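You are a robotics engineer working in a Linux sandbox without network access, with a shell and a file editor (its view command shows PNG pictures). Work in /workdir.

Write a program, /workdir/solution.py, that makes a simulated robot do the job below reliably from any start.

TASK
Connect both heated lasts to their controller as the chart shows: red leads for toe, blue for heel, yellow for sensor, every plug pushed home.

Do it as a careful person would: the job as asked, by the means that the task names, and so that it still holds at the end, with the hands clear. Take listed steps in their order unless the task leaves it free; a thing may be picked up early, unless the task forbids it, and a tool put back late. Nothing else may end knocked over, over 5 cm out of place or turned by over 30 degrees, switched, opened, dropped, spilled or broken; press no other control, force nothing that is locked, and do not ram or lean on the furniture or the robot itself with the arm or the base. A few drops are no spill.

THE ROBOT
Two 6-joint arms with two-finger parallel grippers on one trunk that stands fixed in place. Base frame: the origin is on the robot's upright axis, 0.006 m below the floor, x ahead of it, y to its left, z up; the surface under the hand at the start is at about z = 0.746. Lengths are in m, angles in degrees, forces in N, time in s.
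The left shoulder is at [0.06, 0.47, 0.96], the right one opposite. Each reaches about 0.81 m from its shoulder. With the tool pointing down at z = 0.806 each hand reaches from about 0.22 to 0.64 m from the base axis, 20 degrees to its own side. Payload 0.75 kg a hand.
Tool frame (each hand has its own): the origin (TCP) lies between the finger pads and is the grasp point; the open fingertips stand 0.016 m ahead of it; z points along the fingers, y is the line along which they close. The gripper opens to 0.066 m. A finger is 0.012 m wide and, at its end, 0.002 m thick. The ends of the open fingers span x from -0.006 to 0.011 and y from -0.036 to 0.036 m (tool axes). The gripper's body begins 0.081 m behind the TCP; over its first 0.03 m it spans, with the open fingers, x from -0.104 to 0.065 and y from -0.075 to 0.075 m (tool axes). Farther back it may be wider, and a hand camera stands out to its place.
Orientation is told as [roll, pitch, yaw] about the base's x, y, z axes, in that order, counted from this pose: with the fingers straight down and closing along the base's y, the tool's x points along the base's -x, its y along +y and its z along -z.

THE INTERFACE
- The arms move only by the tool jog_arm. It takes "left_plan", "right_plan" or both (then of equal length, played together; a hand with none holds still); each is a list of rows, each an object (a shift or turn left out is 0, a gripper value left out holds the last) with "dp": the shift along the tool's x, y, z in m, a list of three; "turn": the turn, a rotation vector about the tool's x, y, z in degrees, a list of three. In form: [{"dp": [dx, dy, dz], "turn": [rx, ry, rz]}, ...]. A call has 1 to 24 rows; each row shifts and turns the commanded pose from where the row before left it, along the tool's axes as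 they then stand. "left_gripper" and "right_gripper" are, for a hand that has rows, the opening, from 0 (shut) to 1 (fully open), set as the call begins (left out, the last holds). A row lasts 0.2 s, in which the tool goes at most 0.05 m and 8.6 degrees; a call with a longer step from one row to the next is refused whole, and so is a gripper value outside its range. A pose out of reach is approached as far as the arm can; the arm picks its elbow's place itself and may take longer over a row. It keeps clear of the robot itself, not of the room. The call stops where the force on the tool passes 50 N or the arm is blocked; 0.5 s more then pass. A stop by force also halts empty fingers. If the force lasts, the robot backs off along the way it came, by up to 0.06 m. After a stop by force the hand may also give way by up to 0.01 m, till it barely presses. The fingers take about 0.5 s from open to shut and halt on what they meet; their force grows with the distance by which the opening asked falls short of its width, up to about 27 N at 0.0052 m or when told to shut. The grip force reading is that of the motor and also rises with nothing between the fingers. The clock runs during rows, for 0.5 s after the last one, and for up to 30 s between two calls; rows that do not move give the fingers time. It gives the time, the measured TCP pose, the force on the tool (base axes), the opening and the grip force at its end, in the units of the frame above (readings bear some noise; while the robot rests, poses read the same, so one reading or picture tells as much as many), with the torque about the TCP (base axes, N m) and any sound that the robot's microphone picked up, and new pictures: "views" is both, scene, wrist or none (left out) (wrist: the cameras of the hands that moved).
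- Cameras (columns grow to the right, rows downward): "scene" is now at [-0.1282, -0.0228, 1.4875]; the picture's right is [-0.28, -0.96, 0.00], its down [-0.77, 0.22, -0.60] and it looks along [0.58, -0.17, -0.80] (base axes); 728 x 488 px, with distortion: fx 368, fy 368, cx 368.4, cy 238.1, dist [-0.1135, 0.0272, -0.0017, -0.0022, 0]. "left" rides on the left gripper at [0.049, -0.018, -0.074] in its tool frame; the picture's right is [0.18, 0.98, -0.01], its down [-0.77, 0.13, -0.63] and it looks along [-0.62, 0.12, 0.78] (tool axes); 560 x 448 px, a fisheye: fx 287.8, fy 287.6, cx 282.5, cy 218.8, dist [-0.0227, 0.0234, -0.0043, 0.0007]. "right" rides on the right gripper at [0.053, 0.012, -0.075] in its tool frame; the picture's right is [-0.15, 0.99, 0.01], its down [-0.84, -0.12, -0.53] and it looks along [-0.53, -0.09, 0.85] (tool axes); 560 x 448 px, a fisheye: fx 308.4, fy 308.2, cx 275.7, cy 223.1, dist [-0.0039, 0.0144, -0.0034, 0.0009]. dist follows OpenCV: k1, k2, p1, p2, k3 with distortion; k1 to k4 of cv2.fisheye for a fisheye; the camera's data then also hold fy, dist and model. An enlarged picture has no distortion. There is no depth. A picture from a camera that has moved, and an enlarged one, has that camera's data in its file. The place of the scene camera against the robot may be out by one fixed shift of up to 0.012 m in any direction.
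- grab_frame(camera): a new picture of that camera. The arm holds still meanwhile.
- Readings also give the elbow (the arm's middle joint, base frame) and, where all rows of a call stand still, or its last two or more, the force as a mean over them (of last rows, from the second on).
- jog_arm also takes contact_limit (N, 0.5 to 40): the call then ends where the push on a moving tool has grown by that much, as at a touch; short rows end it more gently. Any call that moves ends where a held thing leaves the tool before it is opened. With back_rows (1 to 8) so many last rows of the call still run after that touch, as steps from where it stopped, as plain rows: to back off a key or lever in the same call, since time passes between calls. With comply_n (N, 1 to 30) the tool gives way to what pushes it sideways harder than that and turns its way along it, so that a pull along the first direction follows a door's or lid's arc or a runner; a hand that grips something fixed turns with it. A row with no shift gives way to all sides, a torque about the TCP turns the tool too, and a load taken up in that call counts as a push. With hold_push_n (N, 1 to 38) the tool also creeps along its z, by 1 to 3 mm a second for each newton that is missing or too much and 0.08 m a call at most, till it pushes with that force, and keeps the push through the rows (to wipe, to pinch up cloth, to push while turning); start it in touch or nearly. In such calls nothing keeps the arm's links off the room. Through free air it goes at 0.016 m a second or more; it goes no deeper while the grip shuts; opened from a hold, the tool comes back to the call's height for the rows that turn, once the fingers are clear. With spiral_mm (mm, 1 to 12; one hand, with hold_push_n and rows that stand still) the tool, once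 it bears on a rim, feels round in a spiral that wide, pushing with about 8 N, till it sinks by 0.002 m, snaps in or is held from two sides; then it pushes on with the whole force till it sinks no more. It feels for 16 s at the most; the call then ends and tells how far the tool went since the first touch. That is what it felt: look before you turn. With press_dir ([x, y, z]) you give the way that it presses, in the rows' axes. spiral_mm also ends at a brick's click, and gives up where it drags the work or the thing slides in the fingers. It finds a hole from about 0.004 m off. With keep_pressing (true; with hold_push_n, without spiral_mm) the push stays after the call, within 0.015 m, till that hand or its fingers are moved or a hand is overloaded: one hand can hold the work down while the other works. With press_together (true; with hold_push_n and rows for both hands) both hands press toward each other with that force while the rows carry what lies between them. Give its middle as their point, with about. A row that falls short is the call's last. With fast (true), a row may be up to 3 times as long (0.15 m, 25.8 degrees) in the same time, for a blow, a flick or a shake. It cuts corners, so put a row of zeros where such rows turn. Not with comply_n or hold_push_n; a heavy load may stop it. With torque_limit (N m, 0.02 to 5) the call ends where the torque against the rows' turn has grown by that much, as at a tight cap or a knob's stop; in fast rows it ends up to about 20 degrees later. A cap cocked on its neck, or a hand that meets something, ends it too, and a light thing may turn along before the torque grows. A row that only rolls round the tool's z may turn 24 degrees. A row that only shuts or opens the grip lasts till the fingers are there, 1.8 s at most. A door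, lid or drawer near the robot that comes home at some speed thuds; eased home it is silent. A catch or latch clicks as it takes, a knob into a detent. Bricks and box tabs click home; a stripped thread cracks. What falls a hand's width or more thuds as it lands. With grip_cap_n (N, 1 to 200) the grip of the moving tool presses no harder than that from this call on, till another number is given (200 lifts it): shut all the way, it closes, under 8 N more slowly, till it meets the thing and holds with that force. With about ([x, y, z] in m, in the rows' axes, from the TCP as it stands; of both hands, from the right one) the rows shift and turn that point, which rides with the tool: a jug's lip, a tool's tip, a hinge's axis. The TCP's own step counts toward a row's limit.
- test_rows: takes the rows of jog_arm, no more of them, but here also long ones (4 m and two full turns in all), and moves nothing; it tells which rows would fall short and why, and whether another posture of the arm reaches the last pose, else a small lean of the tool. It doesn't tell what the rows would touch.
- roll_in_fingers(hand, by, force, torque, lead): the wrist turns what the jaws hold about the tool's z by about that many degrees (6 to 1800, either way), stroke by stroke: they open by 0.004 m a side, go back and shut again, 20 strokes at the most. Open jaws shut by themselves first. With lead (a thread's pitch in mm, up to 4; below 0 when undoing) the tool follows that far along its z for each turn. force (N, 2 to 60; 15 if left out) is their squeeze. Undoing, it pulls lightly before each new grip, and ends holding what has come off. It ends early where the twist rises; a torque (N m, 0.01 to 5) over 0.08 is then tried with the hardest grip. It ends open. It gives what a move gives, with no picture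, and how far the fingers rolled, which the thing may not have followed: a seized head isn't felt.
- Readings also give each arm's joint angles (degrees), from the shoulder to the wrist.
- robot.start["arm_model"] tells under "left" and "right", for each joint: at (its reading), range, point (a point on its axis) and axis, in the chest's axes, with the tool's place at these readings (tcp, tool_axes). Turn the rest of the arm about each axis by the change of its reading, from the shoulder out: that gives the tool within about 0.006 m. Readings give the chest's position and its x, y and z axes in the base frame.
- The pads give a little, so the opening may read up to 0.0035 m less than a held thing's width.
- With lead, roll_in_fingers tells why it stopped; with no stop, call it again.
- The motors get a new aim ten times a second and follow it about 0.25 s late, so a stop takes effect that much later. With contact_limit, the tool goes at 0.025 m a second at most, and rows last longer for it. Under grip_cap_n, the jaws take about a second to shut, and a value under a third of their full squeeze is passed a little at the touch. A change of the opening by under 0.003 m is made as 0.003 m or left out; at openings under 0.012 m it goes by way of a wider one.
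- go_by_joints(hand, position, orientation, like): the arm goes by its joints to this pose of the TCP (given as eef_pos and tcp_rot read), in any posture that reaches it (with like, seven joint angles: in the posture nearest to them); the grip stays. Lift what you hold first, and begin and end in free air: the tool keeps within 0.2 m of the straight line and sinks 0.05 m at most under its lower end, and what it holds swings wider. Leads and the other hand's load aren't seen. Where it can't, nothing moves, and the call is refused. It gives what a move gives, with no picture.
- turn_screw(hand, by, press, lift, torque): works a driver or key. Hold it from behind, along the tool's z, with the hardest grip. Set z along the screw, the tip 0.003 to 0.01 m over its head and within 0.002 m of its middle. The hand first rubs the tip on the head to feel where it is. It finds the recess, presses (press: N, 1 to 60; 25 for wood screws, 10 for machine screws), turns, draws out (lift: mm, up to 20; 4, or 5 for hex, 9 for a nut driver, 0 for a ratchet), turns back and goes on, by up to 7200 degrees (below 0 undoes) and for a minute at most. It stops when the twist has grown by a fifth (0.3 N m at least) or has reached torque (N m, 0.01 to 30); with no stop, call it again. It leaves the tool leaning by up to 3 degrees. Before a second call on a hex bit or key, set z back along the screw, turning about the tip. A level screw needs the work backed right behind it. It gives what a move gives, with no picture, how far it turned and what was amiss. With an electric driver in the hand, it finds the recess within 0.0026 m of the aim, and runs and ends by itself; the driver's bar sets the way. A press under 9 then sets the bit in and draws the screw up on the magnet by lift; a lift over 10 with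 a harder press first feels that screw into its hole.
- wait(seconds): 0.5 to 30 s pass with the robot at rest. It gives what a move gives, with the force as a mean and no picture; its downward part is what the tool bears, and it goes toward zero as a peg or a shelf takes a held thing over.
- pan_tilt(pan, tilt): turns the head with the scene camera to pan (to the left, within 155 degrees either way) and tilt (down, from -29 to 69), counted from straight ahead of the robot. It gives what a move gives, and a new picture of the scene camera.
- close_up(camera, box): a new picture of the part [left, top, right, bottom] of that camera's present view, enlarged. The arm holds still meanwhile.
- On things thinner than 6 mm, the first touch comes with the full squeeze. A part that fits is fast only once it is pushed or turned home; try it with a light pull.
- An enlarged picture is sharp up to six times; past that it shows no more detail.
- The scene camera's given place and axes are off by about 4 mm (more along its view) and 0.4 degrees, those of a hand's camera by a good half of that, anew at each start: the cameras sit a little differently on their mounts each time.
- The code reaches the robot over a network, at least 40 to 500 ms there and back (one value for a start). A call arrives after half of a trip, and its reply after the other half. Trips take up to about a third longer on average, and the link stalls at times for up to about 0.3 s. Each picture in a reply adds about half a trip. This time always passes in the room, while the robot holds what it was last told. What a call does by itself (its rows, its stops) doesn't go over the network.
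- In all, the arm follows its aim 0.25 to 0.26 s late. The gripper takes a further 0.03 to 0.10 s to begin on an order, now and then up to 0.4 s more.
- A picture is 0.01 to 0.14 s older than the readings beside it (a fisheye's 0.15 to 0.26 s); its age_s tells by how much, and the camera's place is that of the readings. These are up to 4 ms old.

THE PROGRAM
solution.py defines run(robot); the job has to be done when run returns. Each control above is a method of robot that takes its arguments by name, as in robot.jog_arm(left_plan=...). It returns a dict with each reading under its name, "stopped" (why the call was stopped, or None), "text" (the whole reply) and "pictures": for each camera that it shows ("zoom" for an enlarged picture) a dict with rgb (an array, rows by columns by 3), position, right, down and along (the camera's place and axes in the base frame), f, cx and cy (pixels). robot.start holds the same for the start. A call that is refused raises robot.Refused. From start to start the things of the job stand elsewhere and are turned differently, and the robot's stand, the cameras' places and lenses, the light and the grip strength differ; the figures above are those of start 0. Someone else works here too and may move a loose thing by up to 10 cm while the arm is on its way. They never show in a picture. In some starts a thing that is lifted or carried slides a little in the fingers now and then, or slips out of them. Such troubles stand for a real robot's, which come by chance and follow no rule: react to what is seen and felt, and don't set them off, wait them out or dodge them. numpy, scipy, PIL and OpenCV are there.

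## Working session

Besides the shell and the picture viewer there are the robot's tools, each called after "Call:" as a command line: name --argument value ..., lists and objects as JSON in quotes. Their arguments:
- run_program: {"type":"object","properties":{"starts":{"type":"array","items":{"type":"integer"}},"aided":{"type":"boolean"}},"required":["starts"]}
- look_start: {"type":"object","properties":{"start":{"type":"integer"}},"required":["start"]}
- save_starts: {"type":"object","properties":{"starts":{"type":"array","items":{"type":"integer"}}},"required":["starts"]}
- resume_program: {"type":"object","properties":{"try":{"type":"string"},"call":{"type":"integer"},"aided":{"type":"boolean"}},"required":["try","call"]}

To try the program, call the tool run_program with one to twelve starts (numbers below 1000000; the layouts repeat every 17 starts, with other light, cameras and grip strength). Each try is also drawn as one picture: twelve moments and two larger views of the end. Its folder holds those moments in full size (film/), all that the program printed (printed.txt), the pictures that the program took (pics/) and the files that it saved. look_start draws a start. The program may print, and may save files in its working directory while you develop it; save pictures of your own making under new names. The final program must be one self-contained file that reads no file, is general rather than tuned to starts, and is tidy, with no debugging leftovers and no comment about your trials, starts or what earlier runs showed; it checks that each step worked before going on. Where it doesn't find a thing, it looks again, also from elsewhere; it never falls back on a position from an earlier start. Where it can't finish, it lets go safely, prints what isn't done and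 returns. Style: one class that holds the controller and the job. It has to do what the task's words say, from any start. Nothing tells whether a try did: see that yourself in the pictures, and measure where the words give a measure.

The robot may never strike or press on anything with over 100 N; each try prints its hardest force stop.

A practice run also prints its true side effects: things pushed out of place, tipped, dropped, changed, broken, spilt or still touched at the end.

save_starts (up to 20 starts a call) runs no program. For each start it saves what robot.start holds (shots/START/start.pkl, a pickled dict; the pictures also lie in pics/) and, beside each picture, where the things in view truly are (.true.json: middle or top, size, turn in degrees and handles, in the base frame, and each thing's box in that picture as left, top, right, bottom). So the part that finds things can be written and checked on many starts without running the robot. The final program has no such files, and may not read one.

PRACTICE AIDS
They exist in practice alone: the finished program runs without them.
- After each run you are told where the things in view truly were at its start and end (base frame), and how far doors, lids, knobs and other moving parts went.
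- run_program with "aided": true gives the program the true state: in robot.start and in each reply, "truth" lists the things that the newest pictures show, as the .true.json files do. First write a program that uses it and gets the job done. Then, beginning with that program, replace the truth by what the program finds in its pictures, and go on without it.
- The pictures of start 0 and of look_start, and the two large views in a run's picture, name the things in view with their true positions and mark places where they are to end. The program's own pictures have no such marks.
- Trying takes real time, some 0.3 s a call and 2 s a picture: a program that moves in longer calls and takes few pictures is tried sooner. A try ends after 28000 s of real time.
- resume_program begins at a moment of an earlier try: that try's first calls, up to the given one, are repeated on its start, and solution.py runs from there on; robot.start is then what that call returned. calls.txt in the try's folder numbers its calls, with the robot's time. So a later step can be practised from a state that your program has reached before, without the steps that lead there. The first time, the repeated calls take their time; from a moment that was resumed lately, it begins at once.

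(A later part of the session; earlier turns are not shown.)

```bash
cd /workdir; ls runs | tail -5; cat runs/048_start338/log.txt 2>/dev/null | tail -60 | cut -c1-220; ls runs/048_start338; cat res.py; cat b.sh
```

```text
047_start335
047_start336
047_start337
047_start338
048_start338
 414 SURVEY False home [1, 2, 4, 5, 6, 7, 8, 9, 10, 11]  ['r##', 'ro?', 'b##', 'b##', 'y##', 'y##'] t=959
 414 STEP right red 3 cost 0.1 at [-212.    67.   -34.3] [  0.    0.  -62.8] grasp [-35.   0.  -0.] z11 
 415    mv [-1.5 -0.9 -3.2] [ -4. -12.   2.]
 416   plug [0.91] [-1.1 -1.  -3.4] [ 0.3  0.7 -0.5]
 417    mv [-0.9 -1.8 -2.1] [ -4. -11.   4.]
 418   plug [0.94] [ 0.2 -0.  -0.1] [-1.  -0.3 -0.2]
 419    mv [-0.5 -0.6  0.4] [-4. -9.  7.]
 420   grip 0.0139 26.2
 421    mv [ 2.1  1.2 -1.1] [ 3.  5. -5.]
 422   held [0.9] [ 0.3  0.6 -0.1] [-0.  -0.1  0.1] c1 0.0139 26.4
 423    mv [-0.   2.3  1.3] [-0.  0.  3.]
 424   held [0.87] [-0.7  0.1  0.4] [-0.  -0.1 -0.1] c1 0.0139 26.1
 424   ring 0.50 [-0.3  0.8 -1.9] plug [-53.5   6.2   4.2] [ 0.3 -0.3  0.1]
 425    mv [0.5 2.2 2.2] [ -9. -12.   2.]
 426    mv [0.3 1.7 1.6] [ -9. -14.   3.]
 427   held [0.87] [-0.1 -0.2 -0. ] [-0.   0.1 -0.5] c2 0.0139 26.4
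 427   ring 0.41 [-0.   0.2  0. ] plug [-36.    1.    2.1] [ 0.4 -0.3 -0.4]
 428    mv [-0.4  1.5  1.1] [ -8. -11.   2.]
 429    mv [-0.8 -0.7 -0.2] [-10. -13.   3.]
 430    mv [-2.4 -0.5  0. ] [-17. -19.   6.]
 431    f 6 [-19.  -8.   7.] [-0.2  0.3 -0.3] rot [ 0.1  0.2 -0.1] off [ 2.8 -0.2  0.4]
 432    f 11 [-29. -13.   6.] [-0.3  0.2 -0.2] rot [ 0.4  0.1 -0. ] off [ 6.  -0.4  0.4]
 433    !! jog_arm None ['heard: snap']
 433    f 15 [-40. -18.   6.] [ 0.1 -0.  -0.1] rot [ 0.7  0.1 -0.1] off [ 7.7 -0.   0.7]
 434   PUSH True [ 1.5 -0.3  0.4] 6:[ 2.8 -0.2  0.4] 11:[ 6.  -0.4  0.4] 15:[ 7.7 -0.   0.7] end [7.2 0.  0.8]
 435    f 11 [-33. -15.   7.] [ 0.1  0.2 -0. ] rot [ 0.5  0.5 -0.1] off [ 7.7 -0.   0.6]
 436    f 15 [-37. -14.  10.] [ 0.1  0.4 -0. ] rot [ 0.5  0.5 -0.3] off [7.9 0.  0.5]
 437    !! jog_arm stopped in row 3 (right hand): the force on the tool passed its limit at 50 N (the readings are from after the stop); the commanded pose is now the measured one ['stopped in row 3 (right hand): the for
 437    f 19 [1. 1. 3.] [ 0.1 -0.1  0.1] rot [ 0.1  0.6 -0.3] off [7.5 0.  0.8]
 437   SETBACK stopped in row 3 (right hand): the force on the tool passed its limit at 50 N (the readings are from after the stop); the commanded pose is now the measured one
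 438    !! jog_arm None ['heard: pop']
 438    mv [-0.6 -1.6 -4.8] [10. 14. -6.]
 439    mv [-0.1 -2.4 -4. ] [ -6. -10.   3.]
 440    mv [-0.  -0.9 -2. ] [ -5. -10.   4.]
 442    mv [ 1.3  0.3 -3.9] [ 6. 11. -6.]
 444    mv [-2.   0.3 -0.4] [8. 0. 5.]
 448 Traceback (most recent call last):
  File "solution.py", line 1877, in run
    try: d.work()
         ~~~~~~^^
  File "solution.py", line 1737, in work
    self.connect()
    ~~~~~~~~~~~~^^
  File "solution.py", line 1725, in connect
    leads = self.survey(thorough)
  File "solution.py", line 1825, in survey
    L=super().survey(th);save(draw_view(LAST['top_view'][0],L,s.clutter),'top')
  File "solution.py", line 1102, in survey
    self.check_sockets(pics)
    ~~~~~~~~~~~~~~~~~~^^^^^^
  File "solution.py", line 1094, in check_sockets
    moved = sorted(self.home, key=lambda socket: self.filled[socket] - seen.get(socket, 1))
  File "solution.py", line 1094, in <lambda>
    moved = sorted(self.home, key=lambda socket: self.filled[socket] - seen.get(socket, 1))
                                                 ~~~~~~~~~~~^^^^^^^^
KeyError: 3

 448 END 11 missing [0] steps 16 t=1062
calls.txt
d0414_top.jpg
d0416_plug.jpg
d0418_plug.jpg
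d0422_held.jpg
d0424_ring.jpg
d0427_ring.jpg
film
film.png
log.txt
pics
printed.txt
s0411.pkl
s0445.pkl
solution.py

RESUME=('047_start338',411);STEPS=[1]
_ph=Dev.push_home
def ph(s,st,axes,futile):
    r=_ph(s,st,axes,futile);h=st.hand
    for f in (11,15,19):
        s.push(h,f*s.panel[:3,0],s.arms[h].held[:3,3],axes)
    s.relax(h);log('after',LAST['off']()*1e3);return r
Dev.push_home=ph
#!/bin/sh
cd /workdir
cat vis.py lead.py arm.py job.py > core.py
if [ "$1" = final ]; then cp core.py solution.py; else cat core.py dev.py $1 > solution.py; fi
python -c "import ast;ast.parse(open('solution.py').read())"
```

```bash
cd /workdir; grep -n "filled\|self.home" job.py dev.py | cut -c1-200; wc -l *.py | tail -30
```

```text
job.py:18:        self.filled = {}  # the sockets with a plug in them, and how far it stands out
job.py:20:        self.home = set()  # the sockets whose plug has snapped in
job.py:137:        plugs = [PLUGGED + [0, self.row[socket], 0] for socket in self.filled]
job.py:272:        for socket in self.filled:
job.py:278:            elif out is None and socket in bare & self.home:
job.py:279:                self.home.remove(socket)
job.py:281:        moved = sorted(self.home, key=lambda socket: self.filled[socket] - seen.get(socket, 1))
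job.py:282:        self.home = set(moved[max(self.sounds.pop("pop", 0), 0):])
job.py:283:        self.filled = {n: seen.get(n, out) for n, out in self.filled.items() if n in seen or n in self.home}
job.py:303:            if sum(map(len, plugs.values())) + len(self.filled) >= 12:
job.py:318:        """Pairs loose plugs and filled sockets into leads by following the cables; a hidden end is guessed."""
job.py:323:            for socket in set(self.filled) & set(range(k, 12, 3)):
job.py:431:        return 0 if partner(socket) in self.filled else 60 * np.maximum(after - before, 0).sum()
job.py:458:            if partner(socket) not in self.filled or span < CABLE - 0.03:
job.py:470:        snags = (cdist(course[:, :2], things[:, :2]).min(1, initial=1) < 0.005) & (partner(socket) in self.filled)
job.py:478:                if np.linalg.norm(trail) > tail + 0.035 and (partner(socket) not in self.filled or slack > 0.025):
job.py:492:        out, plans = self.filled.pop(socket), []
job.py:499:        self.filled[socket] = out
job.py:516:        if first not in self.filled or self.tries("lift", first) + self.tries("lift", socket) >= MOST_LIFTS:
job.py:533:        filled = [end.socket for end in lead.ends if end.socket is not None]
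job.py:534:        if filled:
job.py:535:            return [(end, partner(filled[0])) for end in loose if partner(filled[0]) not in self.filled]
job.py:537:        free = [(n, n + 3) for n in (k, k + 6) if not {n, n + 3} & set(self.filled)]
job.py:567:        for socket in set(self.filled) - self.home:
job.py:707:        return apply(self.socket_pose(partner(socket)), [-0.03, 0, 0]) if partner(socket) in self.filled else None
job.py:766:                    self.filled[socket], self.rolls[socket] = 0.0, roll
job.py:799:        self.filled[step.socket] = 0.0
job.py:815:        self.sounds["pop"] -= step.source in self.home
job.py:816:        self.home.discard(step.source)
job.py:817:        del self.filled[step.source]
job.py:841:            self.home.add(step.socket)
job.py:842:        return step.socket in self.home
job.py:914:            if len(self.home) == 12 or (step is None and thorough):
job.py:927:        for socket in sorted(set(range(12)) - self.home):
job.py:928:            fault = "is not pushed home" if socket in self.filled else "is not in"
job.py:930:        if len(self.home) == 12:
dev.py:69:        if not s.rolls: s.rolls={n:0 for n in s.home};s.filled={n:0 for n in s.home}
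dev.py:78:        log('SURVEY',th,'home',sorted(s.home),sorted(set(s.filled)-s.home) or '',[l.colour[0]+''.join('?o'[e.seen] if e.socket is None else '#' for e in l.ends) for l in L],'t=%d'%(time.time
    20 an28.py
    14 an3.py
    16 an4.py
    32 an5.py
    21 an6.py
    20 an7.py
    20 an8.py
    29 an9.py
   132 arm.py
  1748 core.py
     2 dat.py
   135 dev.py
    24 dl.py
    16 dv.py
     4 ed.py
    68 exp.py
    22 exp2.py
    23 hs.py
   935 job.py
    27 kin.py
   198 lead.py
    13 mont.py
    13 plot.py
    12 ps.py
     9 res.py
  1892 solution.py
     8 tops.py
   483 vis.py
   110 xlib.py
  6494 total
```

```bash
cd /workdir; sed -n 1,420p job.py
```

```text
# ---------------------------------------------------------------- the job

class Wiring:
    """Drives the two arms and plugs the six leads in."""

    def __init__(self, robot):
        self.robot, self.state = robot, robot.start
        self.setbacks = (RuntimeError, robot.Refused)
        self.lenses = dict(robot.start["pictures"])
        self.arms = {hand: SimpleNamespace(
            shoulder=np.add(robot.start["chest position"], robot.start["arm_model"][hand]["point"][1]),
            mount=inverse(self.read_pose(hand)) @ camera_pose(self.lenses[hand]),
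            errors=np.zeros(len(ERROR_WIDTHS)), bias=np.zeros(6), stiction=STICTION.copy(),
            command=None, held=None, cant=0.0) for hand in HANDS}
        self.panel = self.scale = self.row = self.bench = None
        self.filled = {}  # the sockets with a plug in them, and how far it stands out
        self.rolls = {}  # how each of those plugs is turned about its pin
        self.home = set()  # the sockets whose plug has snapped in
        self.sounds = collections.Counter()
        self.attempts = collections.Counter()
        self.tried = []
        self.clutter = np.zeros((0, 4))
        self.reach_costs = {}

    # ------------------------------------------------------------ where the hands are

    def note(self, reply):
        """Keeps the readings of a reply and counts the plugs heard to snap in or pop out."""
        self.state = reply
        for line in reply["text"].splitlines():
            if line.startswith("heard"):
                self.sounds.update({sound: line.count(sound) for sound in ("snap", "pop")})

    def read_pose(self, hand):
        axes = Rotation.from_euler("xyz", self.state[f"{hand}_tcp_rot"], degrees=True).as_matrix()
        return pose(self.state[f"{hand}_eef_pos"], axes @ FINGERS_DOWN)

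    def read_joints(self, hand):
        return backward(self.arms[hand].shoulder, self.read_pose(hand))

    def holds_plug(self, hand):
        return self.state[f"{hand}_opening"] > 0.008

    def true_shoulder(self, hand):
        return self.arms[hand].shoulder + self.arms[hand].errors[:3]

    def tool(self, hand):
        """Where the tool truly is, by its readings and what has been learnt of their errors."""
        arm = self.arms[hand]
        return true_tool(arm.shoulder, self.read_joints(hand), arm.errors)

    def mount(self, hand):
        return self.arms[hand].mount @ twist(self.arms[hand].errors[15:])

    def camera(self, hand):
        return self.tool(hand) @ self.mount(hand)

    def joints_for(self, hand, tool):
        """What the joints read when the tool truly has that pose."""
        shoulder, errors = self.true_shoulder(hand), self.arms[hand].errors
        q = backward(shoulder, tool) - errors[3:9]
        return q - errors[9:15] * forward(shoulder, q)[1][2]

    # ------------------------------------------------------------ moving

    def send(self, hand, path, opening=None):
        """Plays motor aims, one a row; raises RuntimeError if the arm is stopped on the way."""
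        arm = self.arms[hand]
        aims = [arm.command]
        for q in np.unwrap([arm.command, *path], axis=0)[1:]:
            size = row_count(forward(arm.shoulder, aims[-1])[0], forward(arm.shoulder, q)[0])
            size = max(size, 4 * np.abs(q - aims[-1]).max())
            aims.extend(np.linspace(aims[-1], q, int(size / 1.15) + 2)[1:])
        aims.append(aims[-1])
        poses = [forward(arm.shoulder, q)[0] for q in aims]
        steps = [untwist(inverse(a) @ b) for a, b in itertools.pairwise(poses)]
        grip = {} if opening is None else {f"{hand}_gripper": opening / FULL_OPENING}
        for first in range(0, len(steps), 24):
            rows = [{"dp": x[:3].tolist(), "turn": np.degrees(x[3:]).tolist()} for x in steps[first:first + 24]]
            self.note(self.robot.jog_arm(**{f"{hand}_plan": rows}, **grip))
            arm.command = aims[first + len(rows)]
            if self.state["stopped"]:
                arm.command = self.aim(hand, self.read_joints(hand), 0)
                raise RuntimeError(self.state["stopped"])

    def aim(self, hand, q, way):
        """The motor aims that bring the soft, sticky joints to q when they move that way."""
        arm = self.arms[hand]
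        return q + SAG * forward(arm.shoulder, q)[1][2] + arm.bias + arm.stiction * way

    def follow(self, hand, poses, pace=1.0, opening=None, learn=True):
        """Moves through true poses of the tool, easing in and out, and learns from what it misses by."""
        arm = self.arms[hand]
        path = np.unwrap([self.read_joints(hand)] + [self.joints_for(hand, tool) for tool in poses], axis=0)
        marks = np.cumsum([0] + [row_count(a, b) + 1e-6 for a, b in itertools.pairwise([self.tool(hand), *poses])])
        legs = int(marks[-1] / pace / 18) + 1
        count = int(marks[-1] / pace / legs) + 5
        speeds = np.minimum(np.minimum(np.arange(1, count + 1) / 3, np.arange(count, 0, -1) / 5), 1)
        shares = speeds / speeds.sum()
        for leg in range(legs):
            places = (leg + np.r_[0, np.cumsum(shares)]) * marks[-1] / legs
            qs = np.stack([np.interp(places, marks, angles) for angles in path.T], 1)
            ways = np.clip(np.diff(qs, axis=0) / shares[:, None] / np.radians(0.04), -1, 1)
            self.send(hand, [self.aim(hand, q, way) for q, way in zip(qs, [ways[0], *ways])], opening)
        miss = path[-1] - self.read_joints(hand)
        if learn and np.abs(miss[:3]).max() < np.radians(1.2):
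            miss = np.clip(miss, -0.008, 0.008)
            miss[:3] *= np.abs(path[-1] - path[0])[:3] > np.radians(0.15)
            arm.bias += (0.35 if pace < 0.5 else 0.15) * miss
            if pace < 0.5:
                arm.stiction = np.clip(arm.stiction + 0.05 * miss * ways[-1], 0.75 * STICTION, 1.35 * STICTION)

    def move(self, hand, tool, learn=True):
        self.follow(hand, [tool], 0.4, learn=learn)

    def grip(self, hand, opening):
        self.send(hand, [self.arms[hand].command] * 3, opening)

    def relax(self, hand):
        """Takes the push off the joints."""
        self.send(hand, np.linspace(self.arms[hand].command, self.aim(hand, self.read_joints(hand), 0), 5)[1:])

    def push(self, hand, force, point, axes):
        """Aims the motors so that a point of the tool presses with that force while the tool keeps these axes."""
        q, shoulder = self.read_joints(hand), self.true_shoulder(hand)
        tool = pose(apply(self.tool(hand), point) + 0.003 * unit(force) - axes @ point, axes)
        ahead = self.joints_for(hand, tool)
        lag = forward(shoulder, backward(shoulder, tool))[1].T @ np.r_[force, np.cross(axes @ point, force)] / STIFFNESS
        aim = self.aim(hand, ahead, np.clip((ahead - q) / np.radians(0.1), -1, 1))
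        lag *= min((MOST_LAG - (aim - q)[0] * np.sign(lag[0])) / abs(lag[0]), 1)
        self.send(hand, np.linspace(self.arms[hand].command, aim + lag, 4)[1:])

    def clearance(self, points):
        """The least distance of points from the equipment, the plugs in it and the robot's deck."""
        plugs = [PLUGGED + [0, self.row[socket], 0] for socket in self.filled]
        return np.minimum(box_clearance(apply(inverse(self.panel), points), np.array([*UNITS, *plugs])),
                          box_clearance(points, DECK))

    def travel(self, hand, goal, opening=None, anchor=None, margin=0.025):
        """Goes to a pose over an arc that clears the equipment and the leads and keeps a plugged lead slack."""
        shoulder, held = self.true_shoulder(hand), self.arms[hand].held
        shape = np.r_[hand_points(OPENING), [apply(np.eye(4) if held is None else held, [0.028, 0, 0])]]

        def lack(room, wanted):
            ends = np.minimum(np.where(PROGRESS < 0.5, room[0], room[-1]), wanted)
            return np.max(ends + (wanted - ends) * BULGE ** 2 - room)

        def cost(arc):
            points = np.array([apply(tool, shape) for tool in arc.tools])
            slack = 0 if anchor is None else lack(CABLE - np.linalg.norm(arc.tools[:, :3, 3] - anchor, axis=1), 0.03)
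            return (np.linalg.norm(arc.shift * [1.5, 1.5, 1]) + 30 * lack(self.clearance(points), margin)
                    + 10 * lack(points[..., 2].min(1) - self.bench, 0.085 if held is None else 0.06)
                    + 40 * lack(arc.spare, 0.005) + 5 * slack)

        best = min(arcs(shoulder, self.tool(hand), goal), key=cost)
        self.follow(hand, best.tools[1:], 1 if held is None else 0.8, opening)

    def park(self, hand):
        """Takes the hand to its own side, clear of the work and out of the head camera's view of it."""
        arm, parked = self.arms[hand], pose(PARKED[hand], FINGERS_DOWN)
        if self.panel is not None:
            self.travel(hand, parked)
        self.note(self.robot.go_by_joints(hand=hand, position=list(PARKED[hand]), orientation=[0, 0, 0],
                                          like=[0, -20, 0, 110, 0, 90, 0]))
        arm.command = backward(arm.shoulder, parked)

    # ------------------------------------------------------------ looking

    def picture(self, camera):
        return self.robot.grab_frame(camera=camera)["pictures"][camera]

    def close_up(self, camera, points):
        """An enlarged picture that holds these points of the camera's frame."""
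        pixels = project(self.lenses[camera], points)
        size = np.array(self.lenses[camera]["rgb"].shape[1::-1])
        low = np.clip(pixels.min(0), 0, size - 60)
        high = np.clip(pixels.max(0), low + 60, size)
        return self.robot.close_up(camera=camera, box=[int(x) for x in (*low, *high)])["pictures"]["zoom"]

    def look_at(self, hand, point, wide=0.3):
        """An enlarged picture round a point of the tool's frame."""
        middle = apply(inverse(self.mount(hand)), point)
        return self.close_up(hand, middle + wide * middle[2] * np.array([[1, 1, 0], [-1, -1, 0]]))

    def turn_head(self, pan, tilt):
        self.state = self.robot.pan_tilt(pan=pan, tilt=tilt)
        self.lenses["scene"] = self.state["pictures"]["scene"]

    def bench_pictures(self):
        """Enlarged pictures of the left, middle and right of the bench."""
        to_camera = inverse(camera_pose(self.lenses["scene"]))
        return [self.close_up("scene", apply(to_camera, [[0.2, left, 0.74], [0.2, right, 0.74],
                                                         [0.7, left, 0.8], [0.7, right, 0.8]]))
                for left, right in ((0.6, 0.15), (0.2, -0.28), (-0.22, -0.66))]

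    def find_panel(self):
        """Finds the row of sockets, turning the head if the first view does not show enough of it."""
        for pan, tilt in ((-4, 50), (6, 46), (-14, 46), (-4, 56)):
            self.turn_head(pan, tilt)
            pics = self.bench_pictures()
            marks = [(k, camera_pose(pic)[:3, :3] @ rays(pic, pixel)[0])
                     for pic in pics for k, pixel in ring_marks(pic)]
            found = marks and fit_panel(np.array(pics[0]["position"]), *map(np.array, zip(*marks)), 0.782)
            if found and len(found[2]) >= 9:
                self.panel, self.scale = found[:2]
                self.row = socket_row(self.scale)
                self.bench = self.panel[2, 3] - SOCKET_HEIGHT * self.scale
                return
        raise RuntimeError("the sockets were not found")

    def calibrate(self, hand):
        """Looks at the sockets from several postures to learn how the arm's readings are off."""
        arm, sightings = self.arms[hand], []
        side = np.sign(arm.shoulder[1])
        views = ((0.25, 40, 0, 0), (0.1, 45, 25, 45), (0.07, 50, 10, -40), (0.27, 25, -15, -45), (0.24, 30, 5, 60),
                 (0.12, 35, 30, 0), (0.26, 50, -20, 10), (0.2, 45, 20, -20), (0.14, 50, 15, 20), (0.28, 40, 20, 30))

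        def residuals(errors):
            mount = arm.mount @ twist(errors[15:])
            return np.ravel([untwist(inverse(place) @ true_tool(arm.shoulder, q, errors) @ mount @ seen)
                             / [0.0012, 0.001, 0.001, 0.005, 0.03, 0.006] for q, seen, place in sightings])

        for y, lean, roll, spin in views:
            lean, roll, spin = np.radians([lean, -side * roll, side * spin])
            axes = turn(0, roll) @ turn(1, -lean) @ FINGERS_DOWN @ turn(2, spin)
            tool = self.panel @ pose([-0.04, side * y, 0.02], axes) @ pose([0, 0, -0.09])
            room = self.clearance(apply(tool, hand_points(FULL_OPENING)))
            tool = pose(self.panel[:3, 0] * min(room - 0.05, 0)) @ tool
            if len(sightings) == 6 or not np.isfinite(self.posture_cost(hand, tool)):
                continue
            with contextlib.suppress(*self.setbacks):
                self.travel(hand, tool, FULL_OPENING, margin=0.045)
            pic, pivot = self.picture(hand), [0, side * y, 0]
            camera = match_rings(pic, inverse(self.panel) @ self.camera(hand), self.row, pivot)
            if camera is None:
                continue
            camera, shares = fit_rings(pic, camera, self.row, self.scale, pivot, [0.01, 0.01, 0.01, 0.05, 0.08, 0.05])
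            if (shares > 0.4).sum() >= 3:
                middle = pose([0, np.average(self.row, weights=shares ** 2), 0])
                sightings.append((self.read_joints(hand), inverse(camera) @ middle, self.panel @ middle))
                for cut in (80, 25, 8, 4):
                    arm.errors = robust_fit(residuals, arm.errors, ERROR_WIDTHS, cut, 1)
        self.withdraw(hand)
        if len(sightings) < 2:
            raise RuntimeError(f"the {hand} hand's camera did not find the sockets")

    def socket_pose(self, socket):
        """The pose of a plug that is home in that socket."""
        return self.panel @ pose([-BODY[0] * self.scale, self.row[socket], 0])

    def loose_plugs(self, view, colour):
        """The plugs of a colour that lie before or beside the equipment."""
        def in_front(places):
            local = apply(inverse(self.panel), places)
            return (local[:, 0] < -0.004) | ((np.abs(local[:, 1]) > 0.45) & (local[:, 0] < 0.1))

        return find_plugs(view, colour, self.bench + BODY[2] * self.scale, self.scale, in_front)

    def hand_view(self, hand, place, reach):
        level = self.bench + BODY[2] * self.scale
        return top_view([self.picture(hand)], [self.camera(hand)], level, place - reach, place + reach)

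    def check_sockets(self, pics):
        """Sees which of the plugs put in are still there, and which has come loose if one was heard to."""
        bare, seen = set(), {}
        for pic in pics:
            for k, pixel in ring_marks(pic):
                spot = on_plane(inverse(self.panel) @ camera_pose(pic), rays(pic, pixel), 0)[0]
                bare |= {n for n in range(k, 12, 3) if np.hypot(spot[1] - self.row[n], spot[2]) < 0.004}
        for socket in self.filled:
            views = [(pic, inverse(camera_pose(pic)) @ self.socket_pose(socket)) for pic in pics]
            pic, plug = min(views, key=lambda v: abs(project(v[0], v[1][:3, 3])[0] - v[0]["rgb"].shape[1] / 2))
            out = standoff(pic, COLOURS[socket % 3], plug, self.scale)
            if out is not None and socket not in bare:
                seen[socket] = out
            elif out is None and socket in bare & self.home:
                self.home.remove(socket)
                self.sounds["pop"] -= 1
        moved = sorted(self.home, key=lambda socket: self.filled[socket] - seen.get(socket, 1))
        self.home = set(moved[max(self.sounds.pop("pop", 0), 0):])
        self.filled = {n: seen.get(n, out) for n, out in self.filled.items() if n in seen or n in self.home}
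        self.reach_costs = {}

    def survey(self, thorough):
        """The leads as they lie now; if thorough, the hands also look where the head cannot."""
        pics = self.bench_pictures()
        self.check_sockets(pics)
        view = top_view(pics, [camera_pose(pic) for pic in pics], self.bench + BODY[2] * self.scale,
                        (0.14, -0.68), (0.72, 0.62))
        plugs = {colour: self.loose_plugs(view, colour) for colour in COLOURS}
        leads = self.join_ends(view, plugs)
        if thorough:
            self.search(plugs, [lead.course[-1] for lead in leads if not lead.ends[1].seen])
            leads = self.join_ends(view, plugs)
        self.clutter = other_things(view, leads, self.bench, self.panel)
        return leads

    def search(self, plugs, hints):
        """Adds the plugs that the hands' cameras find, first where the cables lead and then along the bench."""
        for along in [apply(inverse(self.panel), hint)[1] for hint in hints] + [0.35, 0.1, -0.1, -0.35]:
            if sum(map(len, plugs.values())) + len(self.filled) >= 12:
                return
            x, y, _ = apply(self.panel, [-0.2, along, 0])
            hand = HANDS[int(y < 0)]
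            tool = pose([np.clip(x, 0.27, 0.42), y, self.bench + 0.19], turn(1, 0.45) @ FINGERS_DOWN)
            if np.isfinite(self.posture_cost(hand, tool)):
                with contextlib.suppress(*self.setbacks):
                    self.travel(hand, tool, FULL_OPENING)
                view = self.hand_view(hand, tool[:3, 3], 0.2)
                for colour, known in plugs.items():
                    known += [plug for plug in self.loose_plugs(view, colour)
                              if all(np.linalg.norm((plug - other)[:3, 3]) > 0.018 for other in known)]
                self.withdraw(hand)

    def join_ends(self, view, plugs):
        """Pairs loose plugs and filled sockets into leads by following the cables; a hidden end is guessed."""
        leads, eye = [], view["position"]
        for k, colour in enumerate(COLOURS):
            ends = [SimpleNamespace(plug=plug, socket=None, seen=True, start=cable_start(plug, self.scale))
                    for plug in plugs[colour]]
            for socket in set(self.filled) & set(range(k, 12, 3)):
                plug = self.socket_pose(socket)
                shown = pose(eye + (plug[:3, 3] - eye) * view["f"] / 1000 / (eye[2] - plug[2, 3]), plug[:3, :3])
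                ends.append(SimpleNamespace(plug=plug, socket=socket, seen=True, start=cable_start(shown, self.scale)))
            for pair, trace in pair_ends(view, colour, ends):
                course = lift_course(trace, pair, eye, self.bench)
                shown = sample(cable_map(view, colour), project(view, apply(inverse(camera_pose(view)), course)))
                if len(pair) == 1:
                    guess = pose(course[-1], turn(2, np.angle(trace[-1] - trace[-8]))) @ pose([0.022, 0, 0.0025])
                    pair.append(SimpleNamespace(plug=guess, socket=None, seen=False))
                leads.append(SimpleNamespace(colour=colour, ends=pair, course=course,
                                             shown=ndimage.uniform_filter1d(shown, 5) > 0.6))
        return leads

    # ------------------------------------------------------------ planning

    def posture_cost(self, hand, tool, opening=OPENING, give=0.0):
        """How awkward a pose of the tool is; infinite if it is out of reach or touches something."""
        spare = spare_reach(self.true_shoulder(hand), apply(tool, [0, 0, -HAND]))
        if spare + give < 0.003:
            return np.inf
        points = apply(tool, hand_points(opening))
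        room = min(self.clearance(points[:-FINGER_POINTS]), self.clearance(points[-FINGER_POINTS:]) + 0.004)
        q = np.degrees(self.joints_for(hand, tool))
        twisted = max(abs(q[3]), abs(q[5]))
        if (room + give < 0.005 or points[:-FINGER_POINTS, 2].min() + 2 * give < self.bench + 0.018
                or twisted > 168 + 2000 * give or not 10 < q[4] < 122):
            return np.inf
        return (max(1 - spare / 0.02, 0) ** 2 * 2 + max(1 - room / 0.015, 0) * 1.5
                + max(twisted - 155, 0) / 10 + max(22 - q[4], 0) / 12)

    def best_roll(self, hand, socket, held, give=0.0):
        """The cost and the roll about the pin with which a plug held so is best put in."""
        lever = self.row[socket] - apply(inverse(self.panel), self.arms[hand].shoulder)[1]
        options = []
        for roll in np.sign(lever) * np.radians([0, 10, 20, 28, 35, 42]):
            tool = self.socket_pose(socket) @ pose(axes=turn(0, roll)) @ inverse(held)
            cost = max(self.posture_cost(hand, pose(-self.panel[:3, 0] * back) @ tool, 0.016, give)
                       for back in (0.002, 0.045))
            options.append((cost + (roll / 0.6) ** 2 + 4 * max(abs(lever) - 0.35, 0), roll))
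        return min(options)

    @staticmethod
    def crowding(tool, things):
        """The cost of what the hand would touch or, worse, catch between its fingers."""
        things = things[things[:, 2] > apply(tool, hand_points(OPENING))[:, 2].min()]
        local = apply(inverse(tool), things[:, :3])
        depth = np.clip(FINGERTIP - local[:, 2], 0, None)
        aside = np.maximum(np.abs(local[:, 0]) - 0.006 - 0.3 * depth, local[:, 2] - FINGERTIP)
        beyond = np.abs(local[:, 1]) - OPENING / 2
        touched = np.minimum(np.maximum(aside, beyond - 0.002 - 0.32 * depth), box_clearance(local[:, None], PALM))
        costs = np.maximum(things[:, 3] * ease(1 - touched / 0.004), 9 * ease(1 - np.maximum(aside, beyond) / 0.004))
        return np.max(costs, initial=0)

    def grasp_cost(self, hand, tool, things):
        cost = self.posture_cost(hand, tool)
        if np.isfinite(cost):
            cost = max(cost, self.posture_cost(hand, pose(0.03 * way_up(tool)) @ tool)) + self.crowding(tool, things)
        return cost

    def repeats(self, kind, handle):
        """The cost of trying a kind of step at a place where it has been tried before."""
        return 3 * sum(step.kind == kind and np.linalg.norm((step.handle - handle)[:3, 3]) < 0.015
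                       for step in self.tried)

    def tries(self, kind, socket, hands=HANDS):
        return sum(step.kind == kind and step.socket == socket and step.hand in hands for step in self.tried)

    def plan_direct(self, plug, socket, things, ways=((0, 0.0015), (-10, 0.0005), (10, 0.0005), (0, 0.0055))):
        """The cheapest hand and grasp that take a plug from where it lies straight into its socket."""
        best = SimpleNamespace(cost=np.inf)
        for hand, lean in itertools.product(HANDS, (15, 20, 25, 30, 35, 40, 44)):
            if (hand, lean, socket) not in self.reach_costs:
                held = inverse(grip_pose(np.radians(lean), 0, 0.0015, self.scale))
                self.reach_costs[hand, lean, socket] = self.best_roll(hand, socket, held)[0] + ((lean - 32) / 20) ** 2
            for roll, above in ways:
                cost = self.reach_costs[hand, lean, socket] + abs(roll) / 10 + 1.2 * (above > 0.002)
                if cost < best.cost:
                    grasp = grip_pose(*np.radians([lean, roll]), above, self.scale)
                    cost += sum(step.socket == socket and np.allclose(step.grasp, grasp) for step in self.tried)
                    cost += self.grasp_cost(hand, plug @ grasp, things)
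                    if cost < best.cost:
                        best = SimpleNamespace(cost=cost, hand=hand, handle=plug, grasp=grasp)
        return best

    def any_grasps(self, handle, things, rolls, heights):
        """Per hand and way round, the cheapest grasp of a plug or cable, and that grasp unrolled."""
        grasps = {}
        for hand, flip, lean, roll, above in itertools.product(HANDS, (0, np.pi), (-15, 0, 15, 30, 42), rolls, heights):
            cost = (roll / 25) ** 2 + 60 * above + flip / 6 + abs(lean - 15) / 80
            least = grasps.get((hand, flip), (np.inf,))[0]
            if cost < least and (roll == 0 or above < 0.002):
                grasp, unrolled = (pose(axes=turn(2, flip)) @ grip_pose(*np.radians([lean, r]), above, self.scale)
                                   for r in (roll, 0))
                cost += self.grasp_cost(hand, handle @ grasp, things)
                if cost < least:
                    grasps[hand, flip] = (cost, hand, grasp, unrolled)
        return list(grasps.values())
```

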